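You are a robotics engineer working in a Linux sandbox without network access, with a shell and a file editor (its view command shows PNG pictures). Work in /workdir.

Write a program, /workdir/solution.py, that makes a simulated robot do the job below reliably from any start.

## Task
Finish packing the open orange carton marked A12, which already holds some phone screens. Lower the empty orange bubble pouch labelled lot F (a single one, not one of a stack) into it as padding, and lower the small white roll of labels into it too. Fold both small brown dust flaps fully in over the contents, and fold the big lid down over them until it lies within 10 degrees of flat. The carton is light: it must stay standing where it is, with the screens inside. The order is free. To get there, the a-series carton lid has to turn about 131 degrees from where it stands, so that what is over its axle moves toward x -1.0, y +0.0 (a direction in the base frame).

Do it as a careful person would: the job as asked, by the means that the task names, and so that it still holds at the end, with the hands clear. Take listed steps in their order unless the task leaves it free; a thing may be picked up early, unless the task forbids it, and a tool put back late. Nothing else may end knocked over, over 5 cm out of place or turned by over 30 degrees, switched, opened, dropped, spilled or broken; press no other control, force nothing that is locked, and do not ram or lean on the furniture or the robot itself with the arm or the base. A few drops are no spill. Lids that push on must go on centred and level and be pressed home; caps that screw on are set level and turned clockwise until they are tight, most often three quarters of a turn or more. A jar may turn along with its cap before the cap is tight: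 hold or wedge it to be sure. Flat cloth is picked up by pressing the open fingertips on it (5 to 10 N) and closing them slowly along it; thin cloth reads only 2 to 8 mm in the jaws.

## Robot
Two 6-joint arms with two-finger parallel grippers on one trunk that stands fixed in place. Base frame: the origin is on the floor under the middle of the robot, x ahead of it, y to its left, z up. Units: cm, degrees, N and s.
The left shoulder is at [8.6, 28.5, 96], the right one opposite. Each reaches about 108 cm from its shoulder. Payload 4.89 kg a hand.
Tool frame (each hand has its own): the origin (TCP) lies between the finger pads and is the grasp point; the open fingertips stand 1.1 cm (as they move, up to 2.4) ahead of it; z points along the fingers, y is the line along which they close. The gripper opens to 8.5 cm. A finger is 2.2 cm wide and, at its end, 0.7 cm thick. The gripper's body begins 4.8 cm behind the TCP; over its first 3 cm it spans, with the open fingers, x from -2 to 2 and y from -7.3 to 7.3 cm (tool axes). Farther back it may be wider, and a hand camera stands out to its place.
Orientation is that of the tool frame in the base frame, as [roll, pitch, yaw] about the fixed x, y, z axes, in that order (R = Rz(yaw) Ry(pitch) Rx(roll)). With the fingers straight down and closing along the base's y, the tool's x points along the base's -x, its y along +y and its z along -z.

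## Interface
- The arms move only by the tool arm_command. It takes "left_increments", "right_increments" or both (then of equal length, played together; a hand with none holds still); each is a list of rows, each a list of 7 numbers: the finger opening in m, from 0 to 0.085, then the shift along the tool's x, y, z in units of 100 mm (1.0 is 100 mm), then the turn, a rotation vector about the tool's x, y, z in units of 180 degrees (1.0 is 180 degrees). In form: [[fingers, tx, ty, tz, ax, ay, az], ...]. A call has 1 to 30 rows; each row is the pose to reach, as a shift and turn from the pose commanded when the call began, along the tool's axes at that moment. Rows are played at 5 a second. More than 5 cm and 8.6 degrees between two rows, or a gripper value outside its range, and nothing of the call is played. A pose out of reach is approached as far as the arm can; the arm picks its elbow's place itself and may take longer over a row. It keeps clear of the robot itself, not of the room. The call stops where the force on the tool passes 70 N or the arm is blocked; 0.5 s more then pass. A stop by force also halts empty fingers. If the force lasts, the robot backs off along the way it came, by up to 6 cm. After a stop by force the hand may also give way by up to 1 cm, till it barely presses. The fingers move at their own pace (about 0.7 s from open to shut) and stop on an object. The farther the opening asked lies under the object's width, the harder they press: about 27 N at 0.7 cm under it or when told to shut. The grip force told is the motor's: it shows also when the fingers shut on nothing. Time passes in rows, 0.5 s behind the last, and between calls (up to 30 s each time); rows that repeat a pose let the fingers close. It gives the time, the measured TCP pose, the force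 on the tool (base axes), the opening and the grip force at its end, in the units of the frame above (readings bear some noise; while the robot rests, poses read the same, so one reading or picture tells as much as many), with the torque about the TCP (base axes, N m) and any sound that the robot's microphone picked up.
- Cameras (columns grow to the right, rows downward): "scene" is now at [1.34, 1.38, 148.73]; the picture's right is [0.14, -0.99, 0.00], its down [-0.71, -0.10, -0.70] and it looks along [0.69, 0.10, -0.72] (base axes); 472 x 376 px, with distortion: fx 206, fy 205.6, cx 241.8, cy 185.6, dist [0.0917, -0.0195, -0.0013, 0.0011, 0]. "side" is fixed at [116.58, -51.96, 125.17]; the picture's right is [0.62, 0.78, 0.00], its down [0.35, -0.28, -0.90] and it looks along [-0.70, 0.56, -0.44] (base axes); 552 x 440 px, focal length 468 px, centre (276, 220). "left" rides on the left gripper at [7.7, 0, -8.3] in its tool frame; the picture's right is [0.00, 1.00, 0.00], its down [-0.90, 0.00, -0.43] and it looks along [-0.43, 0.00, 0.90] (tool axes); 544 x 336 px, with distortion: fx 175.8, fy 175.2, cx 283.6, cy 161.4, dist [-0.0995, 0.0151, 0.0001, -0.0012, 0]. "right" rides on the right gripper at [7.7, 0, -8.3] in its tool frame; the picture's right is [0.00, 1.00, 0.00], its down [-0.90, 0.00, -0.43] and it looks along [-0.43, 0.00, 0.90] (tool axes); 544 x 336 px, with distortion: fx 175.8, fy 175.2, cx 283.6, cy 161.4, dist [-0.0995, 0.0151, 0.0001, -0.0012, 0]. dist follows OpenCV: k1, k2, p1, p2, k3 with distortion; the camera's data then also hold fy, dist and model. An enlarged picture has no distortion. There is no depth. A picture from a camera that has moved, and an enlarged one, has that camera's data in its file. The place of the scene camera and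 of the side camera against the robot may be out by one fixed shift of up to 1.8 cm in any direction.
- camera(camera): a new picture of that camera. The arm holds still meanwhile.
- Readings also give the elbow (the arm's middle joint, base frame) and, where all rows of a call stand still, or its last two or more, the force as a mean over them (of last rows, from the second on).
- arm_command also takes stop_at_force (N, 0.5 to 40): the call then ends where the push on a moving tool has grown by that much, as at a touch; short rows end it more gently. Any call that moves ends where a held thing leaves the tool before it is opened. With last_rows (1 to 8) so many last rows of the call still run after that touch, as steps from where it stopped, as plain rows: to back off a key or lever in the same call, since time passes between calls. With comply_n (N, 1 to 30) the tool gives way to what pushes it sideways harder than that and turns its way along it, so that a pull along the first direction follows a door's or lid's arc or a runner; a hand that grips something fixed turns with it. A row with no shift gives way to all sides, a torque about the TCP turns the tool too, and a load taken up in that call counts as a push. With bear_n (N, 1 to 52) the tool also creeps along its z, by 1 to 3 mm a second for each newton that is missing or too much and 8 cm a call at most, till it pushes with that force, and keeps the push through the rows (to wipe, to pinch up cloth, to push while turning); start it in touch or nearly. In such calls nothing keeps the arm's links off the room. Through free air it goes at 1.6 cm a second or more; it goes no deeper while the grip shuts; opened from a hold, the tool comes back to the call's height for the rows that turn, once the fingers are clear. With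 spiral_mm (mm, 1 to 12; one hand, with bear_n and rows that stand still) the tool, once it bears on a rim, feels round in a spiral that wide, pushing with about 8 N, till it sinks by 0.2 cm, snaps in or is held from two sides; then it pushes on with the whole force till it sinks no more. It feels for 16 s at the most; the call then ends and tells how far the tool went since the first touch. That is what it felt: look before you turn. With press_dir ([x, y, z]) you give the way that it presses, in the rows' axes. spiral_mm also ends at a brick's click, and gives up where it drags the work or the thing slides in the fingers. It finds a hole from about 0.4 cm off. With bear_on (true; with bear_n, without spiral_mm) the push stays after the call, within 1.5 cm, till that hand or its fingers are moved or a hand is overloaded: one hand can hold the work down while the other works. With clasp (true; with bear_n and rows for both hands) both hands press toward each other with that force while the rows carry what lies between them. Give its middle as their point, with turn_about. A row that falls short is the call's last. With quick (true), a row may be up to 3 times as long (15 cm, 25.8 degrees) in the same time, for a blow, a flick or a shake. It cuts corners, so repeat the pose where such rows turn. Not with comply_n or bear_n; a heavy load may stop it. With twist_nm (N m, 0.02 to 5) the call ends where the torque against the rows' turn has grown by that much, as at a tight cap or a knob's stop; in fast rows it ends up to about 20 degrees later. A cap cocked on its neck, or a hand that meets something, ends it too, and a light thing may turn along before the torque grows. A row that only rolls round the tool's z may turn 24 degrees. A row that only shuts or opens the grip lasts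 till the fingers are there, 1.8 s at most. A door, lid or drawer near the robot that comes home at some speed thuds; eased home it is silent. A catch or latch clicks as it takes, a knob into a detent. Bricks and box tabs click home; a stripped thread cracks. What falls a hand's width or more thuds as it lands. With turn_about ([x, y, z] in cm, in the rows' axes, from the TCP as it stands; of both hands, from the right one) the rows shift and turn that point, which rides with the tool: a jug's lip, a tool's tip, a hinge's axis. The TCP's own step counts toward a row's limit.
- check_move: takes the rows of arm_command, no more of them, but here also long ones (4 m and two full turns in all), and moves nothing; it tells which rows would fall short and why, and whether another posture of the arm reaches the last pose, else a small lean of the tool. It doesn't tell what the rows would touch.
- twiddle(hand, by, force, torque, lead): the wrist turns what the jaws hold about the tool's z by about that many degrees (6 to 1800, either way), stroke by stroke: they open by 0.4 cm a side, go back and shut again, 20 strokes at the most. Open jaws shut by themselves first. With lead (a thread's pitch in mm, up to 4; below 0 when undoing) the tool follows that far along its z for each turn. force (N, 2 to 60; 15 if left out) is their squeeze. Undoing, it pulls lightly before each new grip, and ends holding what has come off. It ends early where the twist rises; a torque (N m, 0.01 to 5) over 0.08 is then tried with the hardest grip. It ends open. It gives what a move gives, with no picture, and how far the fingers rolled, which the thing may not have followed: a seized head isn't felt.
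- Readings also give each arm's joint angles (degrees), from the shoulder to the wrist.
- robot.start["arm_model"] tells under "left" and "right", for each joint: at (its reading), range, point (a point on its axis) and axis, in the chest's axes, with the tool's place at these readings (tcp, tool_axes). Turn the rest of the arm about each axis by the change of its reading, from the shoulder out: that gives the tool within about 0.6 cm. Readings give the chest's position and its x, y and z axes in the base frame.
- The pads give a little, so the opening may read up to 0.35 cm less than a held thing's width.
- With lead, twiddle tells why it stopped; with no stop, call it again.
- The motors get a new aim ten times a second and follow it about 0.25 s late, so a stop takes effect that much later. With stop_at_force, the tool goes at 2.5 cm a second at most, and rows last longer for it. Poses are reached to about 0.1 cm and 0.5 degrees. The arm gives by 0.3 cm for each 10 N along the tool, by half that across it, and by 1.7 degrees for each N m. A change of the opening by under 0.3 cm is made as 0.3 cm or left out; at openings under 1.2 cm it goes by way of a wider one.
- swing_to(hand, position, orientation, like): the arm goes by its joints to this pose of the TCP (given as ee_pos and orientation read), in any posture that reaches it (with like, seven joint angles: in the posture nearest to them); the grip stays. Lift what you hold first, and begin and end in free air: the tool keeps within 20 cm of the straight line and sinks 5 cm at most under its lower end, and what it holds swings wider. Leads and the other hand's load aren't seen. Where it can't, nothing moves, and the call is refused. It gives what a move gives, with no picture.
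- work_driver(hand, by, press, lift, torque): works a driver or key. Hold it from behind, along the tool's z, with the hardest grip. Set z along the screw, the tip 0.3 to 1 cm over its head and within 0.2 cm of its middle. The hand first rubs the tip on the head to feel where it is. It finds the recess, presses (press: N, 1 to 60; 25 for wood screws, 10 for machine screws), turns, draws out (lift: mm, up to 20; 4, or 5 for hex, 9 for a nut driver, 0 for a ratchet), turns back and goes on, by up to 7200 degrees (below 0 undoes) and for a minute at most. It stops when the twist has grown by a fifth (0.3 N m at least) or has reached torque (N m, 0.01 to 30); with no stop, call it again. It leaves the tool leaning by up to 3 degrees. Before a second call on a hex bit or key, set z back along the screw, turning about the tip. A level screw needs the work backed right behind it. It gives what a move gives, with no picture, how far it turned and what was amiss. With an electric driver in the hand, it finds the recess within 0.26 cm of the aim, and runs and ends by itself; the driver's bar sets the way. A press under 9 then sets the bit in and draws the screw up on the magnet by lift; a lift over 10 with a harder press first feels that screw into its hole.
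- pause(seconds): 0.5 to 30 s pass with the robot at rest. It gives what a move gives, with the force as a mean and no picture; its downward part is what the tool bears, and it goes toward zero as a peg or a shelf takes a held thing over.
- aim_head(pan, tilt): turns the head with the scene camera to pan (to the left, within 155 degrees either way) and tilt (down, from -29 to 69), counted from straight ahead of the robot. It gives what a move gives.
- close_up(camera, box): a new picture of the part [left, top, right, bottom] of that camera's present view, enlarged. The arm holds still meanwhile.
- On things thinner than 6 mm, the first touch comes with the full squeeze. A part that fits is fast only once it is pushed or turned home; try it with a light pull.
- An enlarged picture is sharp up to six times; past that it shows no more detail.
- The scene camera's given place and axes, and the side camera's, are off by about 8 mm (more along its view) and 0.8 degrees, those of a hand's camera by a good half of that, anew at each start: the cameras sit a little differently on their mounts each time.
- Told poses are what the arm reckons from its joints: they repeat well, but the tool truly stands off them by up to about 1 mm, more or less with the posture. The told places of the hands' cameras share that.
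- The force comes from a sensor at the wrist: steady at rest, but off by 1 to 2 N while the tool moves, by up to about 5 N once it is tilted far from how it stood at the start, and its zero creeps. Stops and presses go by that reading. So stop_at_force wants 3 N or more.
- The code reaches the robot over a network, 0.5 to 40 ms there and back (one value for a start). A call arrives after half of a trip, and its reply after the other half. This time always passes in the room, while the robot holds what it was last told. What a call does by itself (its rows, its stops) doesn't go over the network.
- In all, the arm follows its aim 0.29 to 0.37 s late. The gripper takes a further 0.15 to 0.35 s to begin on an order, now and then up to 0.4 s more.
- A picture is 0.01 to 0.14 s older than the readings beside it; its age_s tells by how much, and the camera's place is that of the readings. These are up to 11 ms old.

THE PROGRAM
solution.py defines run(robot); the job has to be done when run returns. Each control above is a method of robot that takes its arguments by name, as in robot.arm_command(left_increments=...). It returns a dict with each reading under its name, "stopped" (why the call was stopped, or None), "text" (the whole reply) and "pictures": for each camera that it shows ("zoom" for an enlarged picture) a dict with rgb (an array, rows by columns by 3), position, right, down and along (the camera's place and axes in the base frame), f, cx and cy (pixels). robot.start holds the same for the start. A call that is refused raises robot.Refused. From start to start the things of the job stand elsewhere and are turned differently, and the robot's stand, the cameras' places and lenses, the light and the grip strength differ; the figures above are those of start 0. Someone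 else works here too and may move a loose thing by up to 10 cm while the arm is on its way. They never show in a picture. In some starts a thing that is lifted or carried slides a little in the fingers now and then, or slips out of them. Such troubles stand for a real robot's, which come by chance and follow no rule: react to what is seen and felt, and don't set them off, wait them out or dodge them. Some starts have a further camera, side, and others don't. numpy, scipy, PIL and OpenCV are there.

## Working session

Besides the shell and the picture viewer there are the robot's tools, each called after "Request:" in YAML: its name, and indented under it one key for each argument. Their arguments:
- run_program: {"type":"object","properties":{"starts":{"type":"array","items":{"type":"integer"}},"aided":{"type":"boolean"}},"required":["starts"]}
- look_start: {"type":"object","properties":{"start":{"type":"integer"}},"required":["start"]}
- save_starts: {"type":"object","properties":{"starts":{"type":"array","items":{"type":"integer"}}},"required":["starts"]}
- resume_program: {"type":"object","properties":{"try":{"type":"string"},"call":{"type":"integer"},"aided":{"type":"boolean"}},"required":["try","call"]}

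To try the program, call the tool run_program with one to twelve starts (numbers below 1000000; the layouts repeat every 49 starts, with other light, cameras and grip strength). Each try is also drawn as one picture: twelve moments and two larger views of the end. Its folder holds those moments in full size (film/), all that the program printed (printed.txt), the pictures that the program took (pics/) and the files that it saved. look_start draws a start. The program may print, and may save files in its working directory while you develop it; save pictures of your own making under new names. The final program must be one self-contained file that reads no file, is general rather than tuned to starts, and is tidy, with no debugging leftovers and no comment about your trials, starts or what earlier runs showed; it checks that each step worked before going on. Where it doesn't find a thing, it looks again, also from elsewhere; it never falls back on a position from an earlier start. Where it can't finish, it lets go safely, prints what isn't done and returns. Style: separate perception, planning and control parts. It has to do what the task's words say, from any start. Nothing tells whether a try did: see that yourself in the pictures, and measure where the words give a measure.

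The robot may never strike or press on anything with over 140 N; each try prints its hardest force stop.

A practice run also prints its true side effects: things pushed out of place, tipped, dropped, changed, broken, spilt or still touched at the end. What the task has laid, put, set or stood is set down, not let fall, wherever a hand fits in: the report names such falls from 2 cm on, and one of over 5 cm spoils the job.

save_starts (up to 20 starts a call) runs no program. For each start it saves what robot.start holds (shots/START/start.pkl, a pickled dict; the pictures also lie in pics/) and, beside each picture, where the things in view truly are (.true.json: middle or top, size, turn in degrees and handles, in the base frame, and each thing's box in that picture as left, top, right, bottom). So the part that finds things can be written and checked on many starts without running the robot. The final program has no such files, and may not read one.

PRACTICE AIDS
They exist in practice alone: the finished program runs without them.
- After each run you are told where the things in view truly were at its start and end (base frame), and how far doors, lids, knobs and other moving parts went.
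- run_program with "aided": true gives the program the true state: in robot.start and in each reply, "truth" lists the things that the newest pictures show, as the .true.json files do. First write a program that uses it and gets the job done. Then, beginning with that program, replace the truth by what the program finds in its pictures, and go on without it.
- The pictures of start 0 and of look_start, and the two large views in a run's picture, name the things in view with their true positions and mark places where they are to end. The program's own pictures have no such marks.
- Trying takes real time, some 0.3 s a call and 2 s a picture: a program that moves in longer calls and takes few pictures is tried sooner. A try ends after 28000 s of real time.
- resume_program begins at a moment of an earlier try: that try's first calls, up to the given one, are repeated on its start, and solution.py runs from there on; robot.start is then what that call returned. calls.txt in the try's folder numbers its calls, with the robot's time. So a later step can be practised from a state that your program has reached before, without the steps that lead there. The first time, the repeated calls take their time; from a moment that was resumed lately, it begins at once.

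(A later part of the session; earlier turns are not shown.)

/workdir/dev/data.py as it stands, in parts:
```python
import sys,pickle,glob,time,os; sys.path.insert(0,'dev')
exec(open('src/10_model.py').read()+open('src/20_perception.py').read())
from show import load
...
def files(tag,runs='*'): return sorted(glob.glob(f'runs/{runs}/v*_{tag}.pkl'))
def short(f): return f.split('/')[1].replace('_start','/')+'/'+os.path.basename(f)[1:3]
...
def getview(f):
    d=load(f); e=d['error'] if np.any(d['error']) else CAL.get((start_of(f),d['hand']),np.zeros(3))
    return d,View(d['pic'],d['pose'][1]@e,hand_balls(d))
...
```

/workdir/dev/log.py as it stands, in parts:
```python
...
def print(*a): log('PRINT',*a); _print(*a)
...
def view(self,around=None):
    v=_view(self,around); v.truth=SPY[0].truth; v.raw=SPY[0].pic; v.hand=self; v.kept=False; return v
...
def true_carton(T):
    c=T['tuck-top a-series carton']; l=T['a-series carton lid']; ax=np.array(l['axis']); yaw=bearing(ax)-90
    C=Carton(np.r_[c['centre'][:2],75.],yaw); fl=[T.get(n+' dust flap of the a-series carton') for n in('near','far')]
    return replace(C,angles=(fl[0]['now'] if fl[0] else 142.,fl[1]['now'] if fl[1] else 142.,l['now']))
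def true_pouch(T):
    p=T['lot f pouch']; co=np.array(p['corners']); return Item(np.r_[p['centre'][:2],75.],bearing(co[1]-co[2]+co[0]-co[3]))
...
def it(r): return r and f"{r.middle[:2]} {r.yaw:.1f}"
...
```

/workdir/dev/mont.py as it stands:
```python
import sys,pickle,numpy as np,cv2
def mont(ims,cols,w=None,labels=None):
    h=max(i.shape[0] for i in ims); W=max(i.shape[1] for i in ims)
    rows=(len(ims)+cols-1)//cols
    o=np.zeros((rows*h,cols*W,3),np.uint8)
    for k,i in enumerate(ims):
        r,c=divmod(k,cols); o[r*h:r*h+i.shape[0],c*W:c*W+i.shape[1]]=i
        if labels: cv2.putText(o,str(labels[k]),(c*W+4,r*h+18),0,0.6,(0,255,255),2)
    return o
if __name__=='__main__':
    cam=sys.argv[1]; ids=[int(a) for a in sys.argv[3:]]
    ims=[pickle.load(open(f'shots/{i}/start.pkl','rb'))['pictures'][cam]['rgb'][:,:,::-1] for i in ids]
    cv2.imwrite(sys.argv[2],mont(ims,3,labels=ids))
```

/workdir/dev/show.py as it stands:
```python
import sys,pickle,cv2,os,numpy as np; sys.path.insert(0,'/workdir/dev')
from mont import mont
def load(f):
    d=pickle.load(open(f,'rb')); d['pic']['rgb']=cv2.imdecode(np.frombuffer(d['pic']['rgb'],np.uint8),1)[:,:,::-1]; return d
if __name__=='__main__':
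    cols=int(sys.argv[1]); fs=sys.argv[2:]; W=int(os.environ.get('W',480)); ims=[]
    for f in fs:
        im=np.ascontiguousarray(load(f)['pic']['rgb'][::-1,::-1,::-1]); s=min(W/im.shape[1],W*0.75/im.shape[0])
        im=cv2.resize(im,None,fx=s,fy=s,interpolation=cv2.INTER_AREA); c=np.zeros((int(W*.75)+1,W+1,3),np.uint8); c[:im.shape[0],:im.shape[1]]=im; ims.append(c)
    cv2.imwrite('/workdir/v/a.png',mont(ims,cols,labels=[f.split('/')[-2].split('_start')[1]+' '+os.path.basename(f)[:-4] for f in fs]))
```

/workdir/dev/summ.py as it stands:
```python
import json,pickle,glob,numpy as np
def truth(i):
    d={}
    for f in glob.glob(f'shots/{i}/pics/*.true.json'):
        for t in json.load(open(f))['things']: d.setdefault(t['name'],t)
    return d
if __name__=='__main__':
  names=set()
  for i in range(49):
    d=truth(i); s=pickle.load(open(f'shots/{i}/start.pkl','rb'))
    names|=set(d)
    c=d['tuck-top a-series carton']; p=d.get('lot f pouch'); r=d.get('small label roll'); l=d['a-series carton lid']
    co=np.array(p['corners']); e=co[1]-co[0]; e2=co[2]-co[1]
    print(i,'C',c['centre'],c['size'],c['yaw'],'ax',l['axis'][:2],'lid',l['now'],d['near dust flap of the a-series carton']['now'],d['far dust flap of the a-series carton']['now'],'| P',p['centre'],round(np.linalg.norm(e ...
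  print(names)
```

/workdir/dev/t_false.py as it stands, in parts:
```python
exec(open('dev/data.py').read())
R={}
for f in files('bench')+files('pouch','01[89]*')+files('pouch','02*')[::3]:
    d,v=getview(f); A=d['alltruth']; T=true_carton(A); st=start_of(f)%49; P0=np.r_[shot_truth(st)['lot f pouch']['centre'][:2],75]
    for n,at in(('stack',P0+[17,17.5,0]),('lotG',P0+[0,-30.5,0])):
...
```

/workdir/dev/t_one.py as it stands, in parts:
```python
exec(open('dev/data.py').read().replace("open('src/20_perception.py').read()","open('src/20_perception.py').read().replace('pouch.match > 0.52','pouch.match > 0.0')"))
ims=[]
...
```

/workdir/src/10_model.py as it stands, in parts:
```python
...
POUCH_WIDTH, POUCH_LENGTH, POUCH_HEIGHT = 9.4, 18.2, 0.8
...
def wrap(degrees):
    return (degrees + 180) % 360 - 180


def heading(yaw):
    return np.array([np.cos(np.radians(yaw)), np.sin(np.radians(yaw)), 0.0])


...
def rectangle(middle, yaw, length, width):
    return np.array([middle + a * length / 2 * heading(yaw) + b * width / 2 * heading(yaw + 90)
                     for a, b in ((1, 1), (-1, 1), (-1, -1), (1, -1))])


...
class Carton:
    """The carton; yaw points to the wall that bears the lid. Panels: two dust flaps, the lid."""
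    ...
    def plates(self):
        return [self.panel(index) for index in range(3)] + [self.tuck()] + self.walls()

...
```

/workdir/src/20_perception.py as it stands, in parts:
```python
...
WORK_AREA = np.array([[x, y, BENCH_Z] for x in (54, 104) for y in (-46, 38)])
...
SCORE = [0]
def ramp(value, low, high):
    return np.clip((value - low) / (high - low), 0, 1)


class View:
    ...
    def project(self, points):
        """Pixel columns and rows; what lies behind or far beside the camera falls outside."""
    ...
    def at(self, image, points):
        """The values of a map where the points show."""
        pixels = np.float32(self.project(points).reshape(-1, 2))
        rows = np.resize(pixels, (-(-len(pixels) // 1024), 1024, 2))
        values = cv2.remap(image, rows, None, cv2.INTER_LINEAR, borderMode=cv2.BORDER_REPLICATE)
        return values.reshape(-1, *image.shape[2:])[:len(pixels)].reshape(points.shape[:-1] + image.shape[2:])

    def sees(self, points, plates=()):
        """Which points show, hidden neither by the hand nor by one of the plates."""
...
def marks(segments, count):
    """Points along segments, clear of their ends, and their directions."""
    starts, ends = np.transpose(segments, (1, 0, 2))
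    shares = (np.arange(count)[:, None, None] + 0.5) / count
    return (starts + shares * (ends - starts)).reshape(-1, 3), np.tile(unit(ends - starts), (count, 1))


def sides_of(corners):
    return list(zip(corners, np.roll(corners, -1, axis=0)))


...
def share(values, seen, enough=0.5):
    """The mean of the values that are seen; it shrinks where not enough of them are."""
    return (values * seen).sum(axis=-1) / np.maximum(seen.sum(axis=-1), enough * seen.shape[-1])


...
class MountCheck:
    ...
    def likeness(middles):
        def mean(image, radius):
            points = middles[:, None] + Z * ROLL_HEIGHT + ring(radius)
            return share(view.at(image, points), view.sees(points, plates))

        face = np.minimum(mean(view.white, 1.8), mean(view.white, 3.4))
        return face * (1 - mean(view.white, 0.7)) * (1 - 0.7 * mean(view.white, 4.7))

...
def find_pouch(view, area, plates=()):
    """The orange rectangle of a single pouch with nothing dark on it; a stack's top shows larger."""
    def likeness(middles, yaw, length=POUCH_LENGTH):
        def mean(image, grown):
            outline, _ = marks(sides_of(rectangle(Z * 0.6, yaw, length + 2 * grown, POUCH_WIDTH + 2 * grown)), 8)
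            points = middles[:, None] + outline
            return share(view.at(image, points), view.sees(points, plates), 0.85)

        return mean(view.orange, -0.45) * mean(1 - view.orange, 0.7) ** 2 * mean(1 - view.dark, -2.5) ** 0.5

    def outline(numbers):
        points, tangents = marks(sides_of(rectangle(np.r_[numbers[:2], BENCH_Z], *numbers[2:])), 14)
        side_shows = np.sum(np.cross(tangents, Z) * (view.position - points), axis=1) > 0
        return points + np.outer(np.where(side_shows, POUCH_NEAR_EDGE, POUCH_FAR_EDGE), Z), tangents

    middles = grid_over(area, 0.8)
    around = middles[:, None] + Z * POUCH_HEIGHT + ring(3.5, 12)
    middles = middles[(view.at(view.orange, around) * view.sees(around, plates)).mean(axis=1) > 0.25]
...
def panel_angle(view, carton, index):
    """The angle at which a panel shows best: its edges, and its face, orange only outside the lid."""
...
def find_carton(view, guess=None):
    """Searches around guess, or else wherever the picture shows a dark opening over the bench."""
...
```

View /workdir/v/a.png

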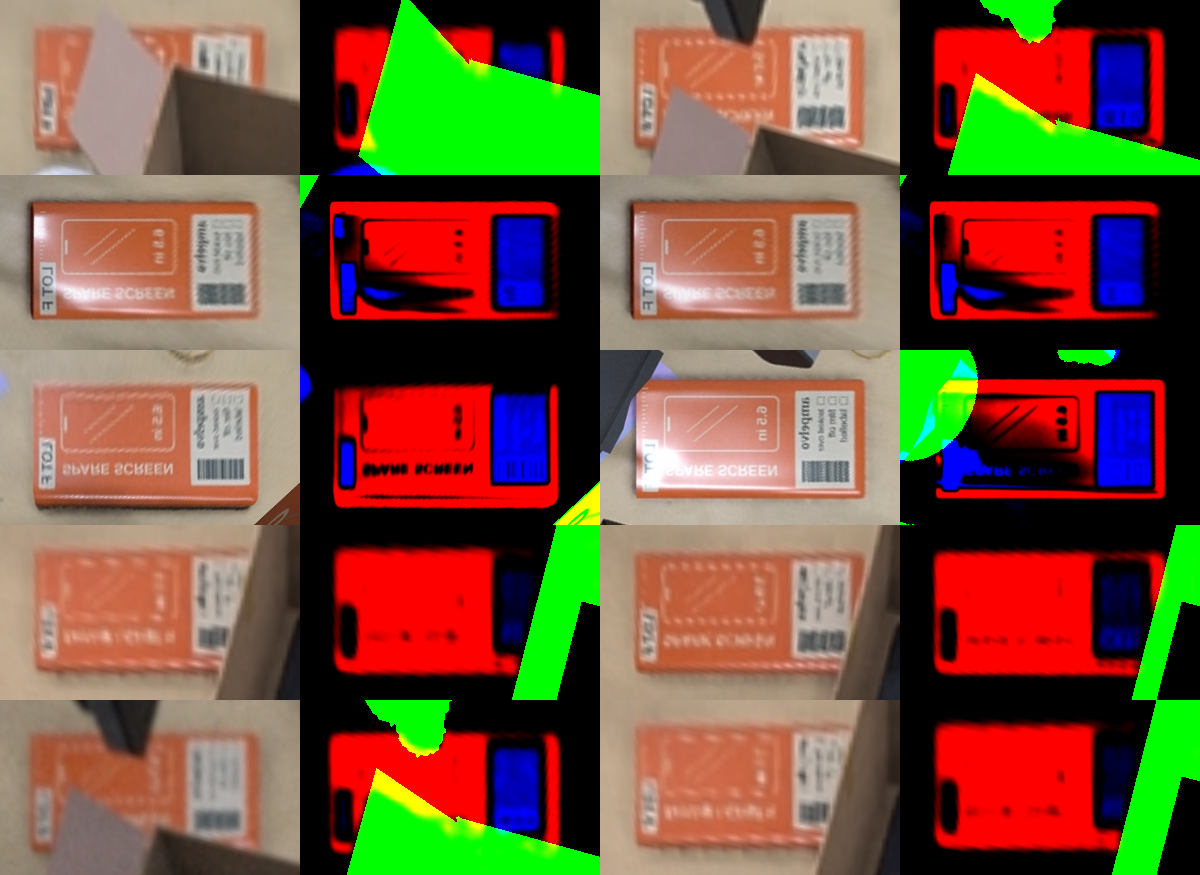

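```bash
cd /workdir; cat dev/t_false.py; python3 - <<'E'
p='src/20_perception.py'; s=open(p).read()
a=s.index("    def likeness(middles, yaw, length=POUCH_LENGTH):"); b=s.index("    def outline(numbers):")
s=s[:a]+'''    def likeness(middles, yaw, length=POUCH_LENGTH):
        def border(grown):
            corners = rectangle(Z * 0.6, yaw, length + 2 * grown, POUCH_WIDTH + 2 * grown)
            return middles[:, None] + marks(sides_of(corners), 8)[0]

        def mean(image, grown):
            return share(view.at(image, border(grown)), view.sees(border(grown), plates), 0.85)

        seen = view.sees(border(-0.45), plates)
        rim = np.max([view.at(view.orange, border(-inset)) for inset in (0.15, 0.5, 0.9)], axis=0)
        by_side = ((rim * seen).reshape(-1, 8, 4).sum(axis=1) + 0.5) / (seen.reshape(-1, 8, 4).sum(axis=1) + 1)
        return (share(rim, seen, 0.85) * ramp(by_side.min(axis=1), 0.05, 0.4)
                * mean(1 - view.orange, 0.7) ** 2 * mean(1 - view.dark, -2.5) ** 0.5)

'''+s[b:]
open(p,'w').write(s)
E
cat > dev/t_pouch.py <<'E'
exec(open('dev/data.py').read().replace("open('src/20_perception.py').read()","open('src/20_perception.py').read().replace('pouch.match > 0.52','pouch.match > 0.0')"))
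fs=files('pouch')+files('bench'); k=int(sys.argv[1]); 
for f in fs[k::2]:
    d,v=getview(f); A=d['alltruth']
    if d['pose'][0][2]<82 or 'lot f pouch' not in A or 'tuck-top a-series carton' not in A: continue
    T=true_pouch(A); pl=true_carton(A).plates(); a=d.get('area',WORK_AREA); flat=A['lot f pouch'].get('top_z',0)<76.05
    fresh='lot f pouch' in d['truth']
    p=find_pouch(v,a,pl); s=np.ravel(SCORE[0]) if p else np.zeros(3); e=np.linalg.norm((p.middle-T.middle)[:2]) if p else np.nan
    # with the true pouch painted out
    m=np.zeros(v.orange.shape,np.uint8); cv2.fillConvexPoly(m,cv2.convexHull(np.int32(v.project(np.vstack([rectangle(T.middle+Z*z,T.yaw,20.5,11.5) for z in(0,1 if flat else 4)])))),1); v.orange[m>0]=0
    q=find_pouch(v,WORK_AREA,pl)
    print(short(f),int(flat),int(fresh),f"{s[0]:.2f} {s[1]:.1f} {s[2]:.1f} err {e:.2f} {wrap(2*(p.yaw-T.yaw))/2 if p else 0:.1f} false {q.match if q else 0:.2f}",*(np.round(q.middle[:2]) if q else (0,0)),*(np.round(SCORE[0][1:],1) if q else ()),flush=True)
E
python3 dev/t_pouch.py 0 > v/p0.txt & python3 dev/t_pouch.py 1 > v/p1.txt; wait; cat v/p0.txt v/p1.txt > v/p.txt; wc -l v/p.txt; echo FLAT low or wrong; awk '$2==1 && ($4<0.7 || $8>0.5)' v/p.txt | sort -k4 ; echo FALSE; sort -k11 -r v/p.txt | head -14
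```

```text
exec(open('dev/data.py').read())
R={}
for f in files('bench')+files('pouch','01[89]*')+files('pouch','02*')[::3]:
    d,v=getview(f); A=d['alltruth']; T=true_carton(A); st=start_of(f)%49; P0=np.r_[shot_truth(st)['lot f pouch']['centre'][:2],75]
    for n,at in(('stack',P0+[17,17.5,0]),('lotG',P0+[0,-30.5,0])):
        SCORE[:]=[(0,0,0)]; find_pouch(v,square_around(at,7),T.plates()); a=SCORE[0][0]
        p=find_creased_pouch(v,square_around(at,7),T.plates()); R.setdefault(n,[]).append((a,p.match if p else 0))
        if a>.35 or p: print(short(f),n,round(a,2),p and round(p.match,2),np.round(at-v.position))
    ro=[]
for n,a in R.items(): print(n,len(a),np.max(a,0))
167 v/p.txt
FLAT low or wrong
022/1024/12 1 1 0.30 18.2 9.4 err 0.37 -0.2 false 0.15 101.0 1.0 18.0 9.4
022/1024/02 1 1 0.33 18.2 9.3 err 17.63 -22.7 false 0.24 99.0 -3.0 18.2 9.9
018/44/02 1 1 0.34 17.9 9.3 err 16.78 -23.3 false 0.24 98.0 -4.0 18.1 9.8
017/44/02 1 1 0.34 17.9 9.4 err 16.82 -25.3 false 0.31 104.0 -2.0 18.1 9.5
021/35/02 1 1 0.43 18.2 9.5 err 0.45 0.1 false 0.00 0 0
016/35/02 1 1 0.44 18.2 9.5 err 0.51 0.5 false 0.00 0 0
018/35/02 1 1 0.44 18.3 9.5 err 0.37 0.5 false 0.00 0 0
018/44/03 1 1 0.44 18.4 9.3 err 0.53 0.1 false 0.29 105.0 -6.0 17.9 9.3
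017/57/06 1 1 0.49 17.7 9.9 err 1.02 -0.8 false 0.03 103.0 1.0 18.1 9.4
018/44/09 1 1 0.51 18.6 9.6 err 0.11 0.2 false 0.16 101.0 1.0 18.0 9.4
022/1024/11 1 1 0.52 18.2 9.4 err 0.35 -0.1 false 0.16 101.0 1.0 18.0 9.4
022/1024/03 1 1 0.56 18.4 9.4 err 0.21 -0.0 false 0.10 104.0 -5.0 18.3 9.7
017/140/02 1 1 0.79 18.3 9.2 err 0.89 -0.2 false 0.28 105.0 -7.0 18.0 9.6
017/53/02 1 1 0.81 18.3 9.3 err 0.69 -0.1 false 0.09 99.0 -9.0 18.3 9.2
018/0/02 1 1 0.83 18.3 9.2 err 0.53 -0.4 false 0.32 101.0 -3.0 18.2 9.8
020/20/02 1 1 0.84 18.4 9.4 err 0.55 0.6 false 0.32 96.0 2.0 18.2 9.7
022/1002/02 1 1 0.85 18.4 9.3 err 0.62 0.1 false 0.27 95.0 -5.0 18.3 9.8
016/20/02 1 1 0.86 18.4 9.4 err 0.53 0.6 false 0.25 96.0 1.0 18.0 10.3
017/45/02 1 1 0.87 18.4 9.4 err 0.78 -0.1 false 0.35 100.0 -3.0 17.9 9.7
022/1047/02 1 1 0.87 18.4 9.5 err 0.57 -0.8 false 0.26 95.0 -5.0 17.9 10.0
016/1/02 1 1 0.87 18.5 9.4 err 0.61 -0.4 false 0.36 96.0 -3.0 18.2 9.7
FALSE
020/20/23 0 1 0.27 18.2 9.2 err 4.55 82.4 false 0.55 91.0 7.0 18.9 9.4
020/7/22 0 1 0.27 18.1 9.5 err 3.76 82.2 false 0.49 101.0 2.0 18.6 9.3
020/20/14 0 1 0.18 18.2 9.6 err 4.81 83.8 false 0.47 96.0 2.0 18.1 9.2
016/20/06 1 1 0.96 18.4 9.4 err 0.42 0.5 false 0.47 96.0 2.0 17.6 9.2
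020/7/46 0 1 0.27 18.1 9.2 err 14.98 8.2 false 0.47 101.0 2.0 18.5 9.5
021/7/14 0 1 0.17 18.2 9.4 err 3.25 -16.4 false 0.47 101.0 2.0 17.7 9.3
020/20/09 1 1 0.95 18.4 9.4 err 0.38 0.4 false 0.46 96.0 2.0 18.0 9.4
022/1002/09 1 1 0.94 18.5 9.4 err 0.35 -0.1 false 0.45 96.0 -3.0 18.6 9.6
020/20/20 0 1 0.45 17.4 9.3 err 29.63 22.3 false 0.45 103.0 -0.0 17.4 9.3
020/7/30 0 1 0.22 18.5 9.2 err 15.31 10.7 false 0.45 101.0 2.0 18.2 9.4
017/179/06 1 1 0.94 18.3 9.4 err 0.29 -0.3 false 0.44 96.0 -3.0 18.6 9.4
022/1047/06 1 1 0.94 18.4 9.4 err 0.31 -0.8 false 0.44 96.0 -3.0 17.8 9.5
017/62/06 1 1 0.94 18.4 9.4 err 0.30 0.0 false 0.44 101.0 2.0 18.2 9.4
016/1/07 1 1 0.94 18.4 9.4 err 0.32 -0.4 false 0.41 96.0 -3.0 17.6 9.5
```

```bash
cd /workdir; cat > dev/t_two.py <<'E'
exec(open('dev/data.py').read().replace("open('src/20_perception.py').read()","open('src/20_perception.py').read().replace('pouch.match > 0.52','pouch.match > 0.0').replace('        return (share(rim','        if len(middles)==1: print(by_side,share(rim,seen,.85),mean(1 - view.orange, 0.7),mean(1 - view.dark, -2.5))\\n        return (share(rim')"))
ims=[]
for f in sys.argv[1:]:
    d,v=getview(f); pl=true_carton(d['alltruth']).plates(); print(short(f)); P=find_pouch(v,d.get('area',WORK_AREA),pl); l=SCORE[0][1]
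    a,b=np.mgrid[-7:7:.08,-12:12:.08]; pts=P.middle+Z*.6+b[...,None]*heading(P.yaw)+a[...,None]*heading(P.yaw+90)
    two=[v.at(np.ascontiguousarray(d['pic']['rgb'][:,:,::-1]),pts),np.uint8(255*np.dstack([v.at(v.white,pts),1-v.sees(pts,pl),v.at(v.orange,pts)]))]
    for i in two: cv2.rectangle(i,(int((12-l/2)/.08),int((7-4.7)/.08)),(int((12+l/2)/.08),int((7+4.7)/.08)),(255,255,0))
    ims+=two
cv2.imwrite('v/a.png',mont(ims,4))
E
python3 dev/t_two.py runs/022_start1024/v{11_pouch,12_pouch}.pkl runs/017_start57/v06_pouch.pkl runs/018_start44/v09_pouch.pkl runs/021_start35/v02_bench.pkl runs/018_start44/v03_pouch.pkl
```

```text
022/1024/11
[[0.85 0.61 0.94 0.31]] [0.7] [1.] [0.99]
022/1024/12
[[0.81 0.64 0.94 0.21]] [0.67] [1.] [0.99]
017/57/06
[[0.94 0.94 0.62 0.94]] [0.91] [0.75] [0.94]
018/44/09
[[0.89 0.62 0.94 0.3 ]] [0.71] [1.] [0.99]
021/35/02
[[0.89 0.67 0.73 0.5 ]] [0.67] [0.8] [0.98]
018/44/03
[[0.75 0.66 0.68 0.94]] [0.69] [0.81] [0.97]
```

View /workdir/v/a.png

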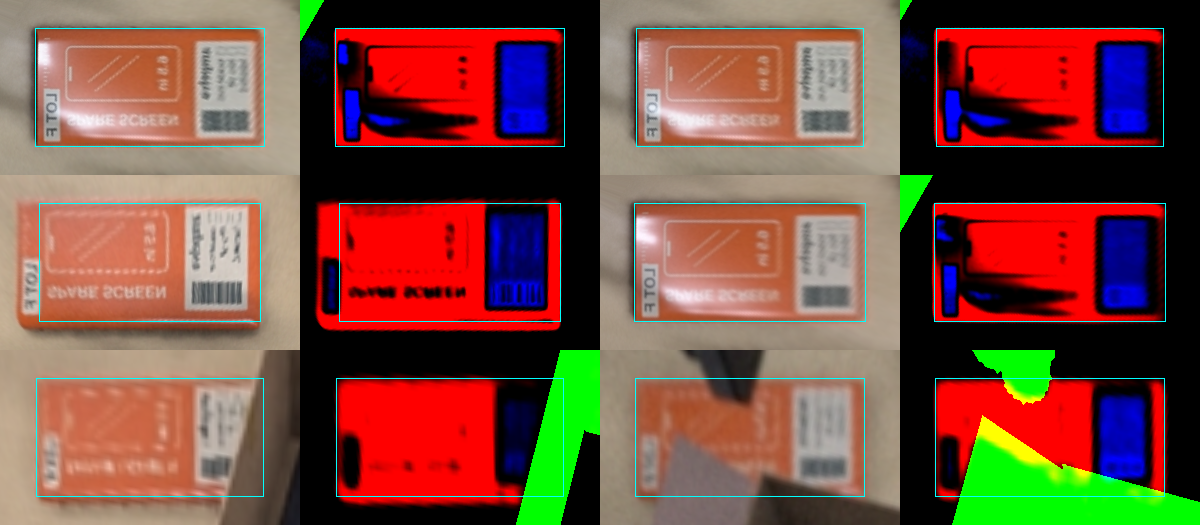

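```bash
cd /workdir; python3 - <<'E'
p='src/20_perception.py'; s=open(p).read()
s=s.replace('''        rim = np.max([view.at(view.orange, border(-inset)) for inset in (0.15, 0.5, 0.9)], axis=0)
''','''        rim = np.max([view.at(view.orange, border(-inset)) for inset in (0.15, 0.5, 0.9)]
                     + [0.8 * view.at(view.white, border(-1.5))], axis=0)
''')
s=s.replace('''    """The orange rectangle of a single pouch with nothing dark on it; a stack's top shows larger."""''','''    """The rectangle of a single pouch, orange or labelled on all four sides, with nothing dark on it.
    The top of a stack shows larger."""''')
open(p,'w').write(s)
E
python3 dev/t_pouch.py 0 > v/p0.txt & python3 dev/t_pouch.py 1 > v/p1.txt; wait; cat v/p0.txt v/p1.txt > v/p.txt; wc -l v/p.txt; echo FLAT low or wrong; awk '$2==1 && ($4<0.8 || $8>0.9)' v/p.txt | sort -k4 ; echo FALSE; sort -k11 -r v/p.txt | head -12; echo creased; awk '$2==0 && $4>0.45' v/p.txt | sort -k4 -r | head
```

```text
167 v/p.txt
FLAT low or wrong
022/1024/02 1 1 0.33 18.2 9.3 err 17.63 -22.7 false 0.24 99.0 -3.0 18.2 9.9
018/44/02 1 1 0.34 17.9 9.3 err 16.78 -23.3 false 0.35 105.0 -5.0 18.0 9.6
017/44/02 1 1 0.34 17.9 9.4 err 16.82 -25.3 false 0.34 105.0 -5.0 17.9 9.6
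021/35/02 1 1 0.43 18.2 9.5 err 0.45 0.1 false 0.00 0 0
018/35/02 1 1 0.44 18.2 9.5 err 0.37 0.4 false 0.00 0 0
016/35/02 1 1 0.44 18.2 9.5 err 0.51 0.5 false 0.00 0 0
018/44/03 1 1 0.45 18.4 9.3 err 0.53 0.1 false 0.31 105.0 -6.0 17.9 9.3
017/57/06 1 1 0.50 17.7 9.9 err 1.02 -0.8 false 0.03 103.0 1.0 18.1 9.4
018/44/09 1 1 0.53 18.6 9.6 err 0.11 0.2 false 0.16 101.0 1.0 18.0 9.4
022/1024/03 1 1 0.57 18.4 9.4 err 0.21 -0.0 false 0.11 104.0 -5.0 18.3 9.7
022/1024/11 1 1 0.74 18.2 9.4 err 0.35 -0.1 false 0.16 101.0 1.0 18.0 9.4
022/1024/15 1 1 0.75 18.1 9.4 err 0.34 -0.1 false 0.13 101.0 1.0 18.0 9.4
022/1024/12 1 1 0.75 18.2 9.4 err 0.37 -0.2 false 0.15 101.0 1.0 18.0 9.4
022/1024/19 1 1 0.75 18.4 9.5 err 0.25 -0.1 false 0.00 0 0
021/35/03 1 1 0.75 18.4 9.6 err 0.18 0.4 false 0.00 0 0
018/44/10 1 1 0.76 18.4 9.5 err 0.28 0.5 false 0.03 103.0 -3.0 18.2 9.3
022/1025/08 1 1 0.78 18.4 9.6 err 0.23 0.1 false 0.09 97.0 1.0 18.1 9.5
022/1010/02 1 1 0.79 18.3 9.3 err 0.42 0.5 false 0.11 104.0 -10.0 18.3 9.3
017/57/02 1 1 0.79 18.3 9.3 err 0.47 -0.1 false 0.18 103.0 -4.0 18.2 9.3
022/1033/02 1 1 0.79 18.3 9.4 err 0.11 -0.4 false 0.11 104.0 -10.0 18.2 9.4
022/1024/17 1 1 0.79 18.4 9.6 err 0.09 0.1 false 0.01 103.0 -3.0 18.2 9.3
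FALSE
020/20/23 0 1 0.27 18.2 9.2 err 4.55 82.4 false 0.61 91.0 7.0 18.9 9.4
020/20/18 0 1 0.56 18.2 9.4 err 30.00 -68.2 false 0.56 103.0 2.0 18.2 9.4
020/20/13 0 1 0.56 18.2 9.4 err 29.27 -67.2 false 0.56 103.0 1.0 18.2 9.4
020/20/14 0 1 0.18 18.2 9.6 err 4.81 83.8 false 0.54 96.0 2.0 18.1 9.2
016/20/06 1 1 0.96 18.4 9.4 err 0.42 0.5 false 0.54 96.0 2.0 17.6 9.2
020/7/22 0 1 0.21 18.1 9.3 err 9.20 36.9 false 0.54 101.0 2.0 18.6 9.3
020/20/09 1 1 0.95 18.4 9.4 err 0.38 0.4 false 0.53 96.0 2.0 18.0 9.4
022/1024/14 1 1 0.90 18.1 9.3 err 0.45 0.2 false 0.52 84.0 -46.0 18.2 9.4
020/7/46 0 1 0.21 18.1 9.3 err 9.21 36.5 false 0.52 101.0 2.0 18.5 9.5
022/1002/09 1 1 0.94 18.5 9.4 err 0.35 -0.1 false 0.49 96.0 -3.0 18.6 9.6
022/1047/06 1 1 0.94 18.4 9.4 err 0.31 -0.8 false 0.49 96.0 -3.0 17.8 9.5
020/7/30 0 1 0.21 18.1 9.3 err 9.16 36.7 false 0.49 101.0 2.0 18.2 9.4
creased
020/20/18 0 1 0.56 18.2 9.4 err 30.00 -68.2 false 0.56 103.0 2.0 18.2 9.4
020/20/13 0 1 0.56 18.2 9.4 err 29.27 -67.2 false 0.56 103.0 1.0 18.2 9.4
021/35/10 0 1 0.56 17.0 9.5 err 1.91 18.0 false 0.00 0 0
020/20/12 0 1 0.50 17.1 9.0 err 1.62 19.5 false 0.10 75.0 -44.0 18.2 9.4
019/62/26 0 1 0.48 17.9 9.7 err 25.81 -42.0 false 0.48 100.0 4.0 17.9 9.7
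021/7/11 0 1 0.48 17.5 9.4 err 1.27 16.3 false 0.26 96.0 6.0 18.1 9.5
019/62/17 0 1 0.46 17.8 9.7 err 26.15 -51.3 false 0.46 100.0 4.0 17.8 9.7
019/62/47 0 1 0.46 17.8 9.7 err 25.82 -42.5 false 0.46 100.0 4.0 17.8 9.7
```

```bash
cd /workdir; python3 - <<'E'
p='src/20_perception.py'; s=open(p).read()
a=s.index("        seen = view.sees(border(-0.45), plates)"); b=s.index("    def outline(numbers):")
s=s[:a]+'''        seen = view.sees(border(-0.45), plates)
        rim = np.max([view.at(view.orange, border(-inset)) for inset in (0.15, 0.5, 0.9)], axis=0)
        printed = np.maximum(rim, view.at(view.white, border(-1.5))) * seen
        by_side = (printed.reshape(-1, 8, 4).sum(axis=1) + 0.5) / (seen.reshape(-1, 8, 4).sum(axis=1) + 1)
        return (share(rim, seen, 0.85) * ramp(by_side.min(axis=1), 0.05, 0.4)
                * mean(1 - view.orange, 0.7) ** 3 * mean(1 - view.dark, -2.5))

'''+s[b:]
open(p,'w').write(s)
E
python3 dev/t_pouch.py 0 > v/p0.txt & python3 dev/t_pouch.py 1 > v/p1.txt; wait; cat v/p0.txt v/p1.txt > v/p.txt; wc -l v/p.txt; echo FLAT low or wrong; awk '$2==1 && ($4<0.76 || $8>0.9)' v/p.txt | sort -k4 ; echo FALSE; sort -k11 -r v/p.txt | head -8
```

```text
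167 v/p.txt
FLAT low or wrong
022/1024/02 1 1 0.11 17.5 9.6 err 18.18 -7.2 false 0.14 99.0 -4.0 18.2 9.9
018/44/02 1 1 0.25 17.9 9.3 err 16.78 -23.3 false 0.21 105.0 -2.0 18.1 9.6
017/44/02 1 1 0.25 17.9 9.4 err 16.82 -25.3 false 0.23 104.0 -2.0 18.1 9.5
021/35/02 1 1 0.34 18.3 9.5 err 0.42 0.2 false 0.00 0 0
017/57/06 1 1 0.35 17.7 9.9 err 1.02 -0.8 false 0.02 103.0 1.0 18.1 9.4
016/35/02 1 1 0.35 18.2 9.5 err 0.51 0.5 false 0.00 0 0
018/44/03 1 1 0.35 18.4 9.3 err 0.53 0.1 false 0.21 105.0 -6.0 17.9 9.3
018/35/02 1 1 0.36 18.3 9.5 err 0.37 0.4 false 0.00 0 0
022/1024/03 1 1 0.46 18.4 9.4 err 0.21 -0.0 false 0.08 104.0 -5.0 18.3 9.7
018/44/09 1 1 0.54 18.6 9.6 err 0.11 0.2 false 0.07 101.0 1.0 18.0 9.4
022/1024/19 1 1 0.65 18.4 9.5 err 0.25 -0.1 false 0.00 0 0
022/1024/12 1 1 0.66 18.2 9.4 err 0.38 -0.2 false 0.06 101.0 1.0 18.0 9.4
022/1024/15 1 1 0.67 18.1 9.4 err 0.34 -0.1 false 0.05 101.0 1.0 18.0 9.4
022/1024/11 1 1 0.69 18.2 9.4 err 0.35 -0.1 false 0.07 101.0 1.0 17.9 9.4
022/1024/17 1 1 0.69 18.4 9.6 err 0.09 0.1 false 0.00 103.0 -3.0 18.2 9.3
021/35/03 1 1 0.69 18.4 9.6 err 0.18 0.4 false 0.00 0 0
018/44/10 1 1 0.70 18.4 9.5 err 0.28 0.5 false 0.01 103.0 -3.0 18.2 9.3
022/1025/08 1 1 0.71 18.4 9.6 err 0.23 0.1 false 0.04 97.0 1.0 18.1 9.5
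022/1010/02 1 1 0.73 18.3 9.3 err 0.42 0.5 false 0.04 101.0 -15.0 18.3 9.0
017/57/02 1 1 0.74 18.3 9.3 err 0.47 -0.1 false 0.01 100.0 -9.0 18.3 9.4
016/4/02 1 1 0.74 18.4 9.4 err 0.33 -0.2 false 0.00 100.0 -13.0 18.3 9.4
022/1010/10 1 1 0.75 18.4 9.5 err 0.26 -0.6 false 0.04 103.0 -5.0 18.1 9.6
018/44/11 1 1 0.75 18.5 9.6 err 0.37 0.1 false 0.00 0 0
017/140/06 1 1 0.75 18.6 9.3 err 0.40 -0.3 false 0.15 104.0 0.0 18.1 9.1
FALSE
020/20/23 0 1 0.24 18.2 9.2 err 4.55 82.4 false 0.49 91.0 7.0 18.9 9.4
020/20/18 0 1 0.38 18.2 9.4 err 30.00 -68.2 false 0.38 103.0 2.0 18.2 9.4
020/20/13 0 1 0.38 18.2 9.4 err 29.27 -67.2 false 0.38 103.0 1.0 18.2 9.4
020/7/22 0 1 0.13 18.1 9.3 err 9.20 36.9 false 0.37 101.0 2.0 18.6 9.3
020/20/14 0 1 0.14 18.2 9.6 err 4.81 83.8 false 0.36 96.0 2.0 18.1 9.2
016/20/06 1 1 0.92 18.4 9.4 err 0.42 0.5 false 0.36 96.0 2.0 17.6 9.2
020/20/09 1 1 0.92 18.4 9.4 err 0.38 0.4 false 0.35 96.0 2.0 18.0 9.4
020/7/46 0 1 0.12 18.1 9.2 err 9.41 31.4 false 0.34 101.0 2.0 18.5 9.5
```

```bash
cd /workdir; sed -i 's/pouch.match > 0.52/pouch.match > 0.45/' src/20_perception.py dev/t_*.py
cat > dev/t_lid.py <<'E'
exec(open('dev/data.py').read())
fs=[f for r in ('016*','017*','018*','019*','02*') for f in files('carton',r)+files('bench',r)][int(sys.argv[1])::2]
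rng=np.random.default_rng(0); out=[]
for f in fs:
    d,v=getview(f)
    try: T=true_carton(d['alltruth'])
    except KeyError: continue
    a=list(T.angles); 
    last=2 if a[2]<90 else 1 if a[1]<90 else 0 if a[0]<90 else None
    g=[140. if x>90 else 0. for x in a]; g[2]=rng.choice([120.,135.,150.])
    if last is not None: g[last]=135.
    G=Carton(T.middle+np.r_[rng.normal(size=2)*.3,0],T.yaw+rng.normal()*.5,tuple(g)); t=time.time()
    C=find_carton(v,None if 'bench' in f else G); s=float(np.ravel(SCORE[0])[0]); t=time.time()-t
    if C is None: print(short(f),None,s); continue
    row=[s,*(C.middle-T.middle)[:2],wrap(C.yaw-T.yaw),*(np.array(C.angles)-a),t]; pa=None
    if last is not None: pa=panel_angle(v,C,last)
    if 'bench' not in f: out.append(row)
    if s<0.35 or np.abs(row[1:3]).max()>0.45 or abs(row[3])>1.5 or np.abs(row[4:6]).max()>12 or abs(row[6])>6.5 or (last is not None and (pa is None or pa>6)): print(short(f),'bench' in f,np.array(row),np.round(a),pa,flush=True)
out=np.array(out); print(len(out),np.median(out,0),np.percentile(abs(out),90,axis=0),abs(out).max(0),sep='\n')
E
python3 dev/t_lid.py 0 > v/p0.txt & python3 dev/t_lid.py 1 > v/p1.txt; wait; cat v/p0.txt v/p1.txt
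```

```text
016/35/08 False [ 0.59 -0.06  0.12  0.04  3.72 18.88 -1.43  0.75] [142. 142. 136.] None
016/20/02 True [ 0.49 -0.47 -0.52  0.83 -4.72 -3.55  7.79  2.03] [142. 142. 135.] None
017/140/02 True [ 0.52 -0.32 -0.27 -0.35  1.2  -0.25  6.59  1.87] [142. 142. 135.] None
017/44/02 True [ 0.3  -0.64 -0.38 -0.81  1.08 -8.55 -2.89  1.88] [142. 142. 135.] None
018/4/13 False [ 0.51  0.11  0.05 -0.02 -7.64 16.05 -0.52  0.7 ] [-5. -5.  4.] 2.0
018/44/15 False [ 0.52 -0.13 -0.01 -0.29 15.62 10.14 -0.69  0.72] [-5. -5.  4.] 2.0
018/44/02 True [ 0.29 -0.66 -0.38 -0.9   2.25 -8.01 -2.73  1.97] [142. 142. 135.] None
021/35/13 False [ 0.51 -0.09  0.08  0.08  6.22 22.5  -1.81  0.63] [142. 142. 136.] None
021/35/19 False [ 0.49  0.    0.06  0.52  3.5  16.6   0.88  0.64] [-5. -5.  4.] 6.0
021/7/18 False [  0.48  -0.1   -0.04   0.33 -17.88  12.34   0.93   0.66] [-5. -5.  4.] 4.0
022/1024/05 False [ 0.5   0.03 -0.13 -0.18 -1.47 -3.61  6.57  0.71] [142. 142. 135.] None
020/20/02 True [ 0.47 -0.49 -0.48  0.62 -4.73  0.25  8.4   2.  ] [142. 142. 135.] None
022/1002/02 True [ 0.53 -0.42  0.   -0.23 -3.83 -1.76  8.02  2.  ] [142. 142. 135.] None
022/1024/02 True [ 0.34 -0.17  0.08 -0.02 -0.32 -0.71 -1.58  1.99] [142. 142. 135.] None
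82
[ 0.53 -0.02 -0.01 -0.    1.18  1.37  0.28  0.66]
[0.56 0.16 0.14 0.52 4.47 3.94 2.36 0.72]
[ 0.6   0.25  0.28  0.72 17.88 22.5   6.57  0.77]
016/35/11 None 0.05946609005331993
017/179/05 False [ 0.53 -0.48 -0.06  0.29 -3.46 -3.46  1.86  0.7 ] [142. 142. 135.] None
017/45/11 False [ 0.54 -0.18  0.3  -0.12 15.54  9.24  0.    0.61] [-5. -5.  4.] 2.0
017/53/13 False [ 0.52 -0.07 -0.08 -0.12 -3.77 12.09  0.06  0.6 ] [-5. -5.  4.] 4.0
017/57/05 False [  0.33   0.56   0.12  -0.49  -7.05   0.77 -16.64   0.64] [142. 142. 135.] None
017/62/05 False [ 0.4   0.14 -0.31  0.21  6.42  3.75 11.42  0.64] [142. 142. 135.] None
017/45/02 True [ 0.38 -0.65 -0.39 -0.12 -5.18  0.72 -2.17  1.75] [142. 142. 135.] None
018/0/11 False [ 0.53 -0.11  0.12 -0.22 -3.71 13.27  0.53  0.66] [-5. -5.  4.] 4.0
018/44/05 False [ 0.53 -0.06 -0.24 -0.04 -2.01 -0.95  7.34  0.71] [142. 142. 135.] None
022/1024/24 False [ 0.59 -0.14  0.02  0.41 13.07 -3.7   1.1   0.72] [-5. -5.  4.] 4.0
022/1025/13 False [ 0.51 -0.07 -0.05  0.6  16.28 11.22  0.97  0.69] [-5. -5.  4.] 4.0
81
[ 0.53 -0.05 -0.02 -0.04  1.33  0.32  0.14  0.66]
[0.55 0.18 0.18 0.59 7.05 4.35 2.09 0.7 ]
[ 0.59  0.56  0.42  0.83 16.28 13.27 16.64  0.74]
```

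```bash
cd /workdir; W=400 python3 dev/show.py 4 runs/016_start35/v11_carton.pkl runs/021_start35/v13_carton.pkl runs/017_start57/v05_carton.pkl runs/017_start62/v05_carton.pkl; tail -8 runs/016_start35/log.txt | cut -c1-200
```

```text
[69 151s] carton R[84.4, -10.7, 78.2] P[82.3, -10.0, 81.0] top83.2 C[82.8, -10.2, 80.1] yaw90.0 [-5.0, 142.2, 135.8]
[69 151s] fold 1 ('left', np.float64(0.0), 0.0, '[ 67.13 -10.04  95.7 ] -1/0/0')
[75 174s]  feel left True [ 76.43 -10.2   87.64] goal [ 76.43 -10.2   86.95] F [ 0.7 -0.1  0.9] w 0.0
[80 179s] carton R[84.4, -10.7, 78.2] P[82.3, -10.0, 81.0] top83.2 C[82.8, -10.2, 80.1] yaw90.0 [-5.0, -5.0, 136.0]
[80 179s] fold 2 ('left', np.float64(1.4), 0.0, '[82.95  5.34 99.51] -1/0/-24')
[85 192s]  feel left True [ 82.83 -12.31  88.34] goal [ 82.82 -12.3   86.61] F [ 1.3 -0.3  1.2] w 0.0
[90 198s] carton R[84.4, -10.7, 78.2] P[82.3, -10.0, 81.0] top83.2 C[82.8, -10.2, 80.1] yaw90.0 [-5.0, -5.0, 4.2]
[90 198s] PRINT The carton is packed and shut.
```

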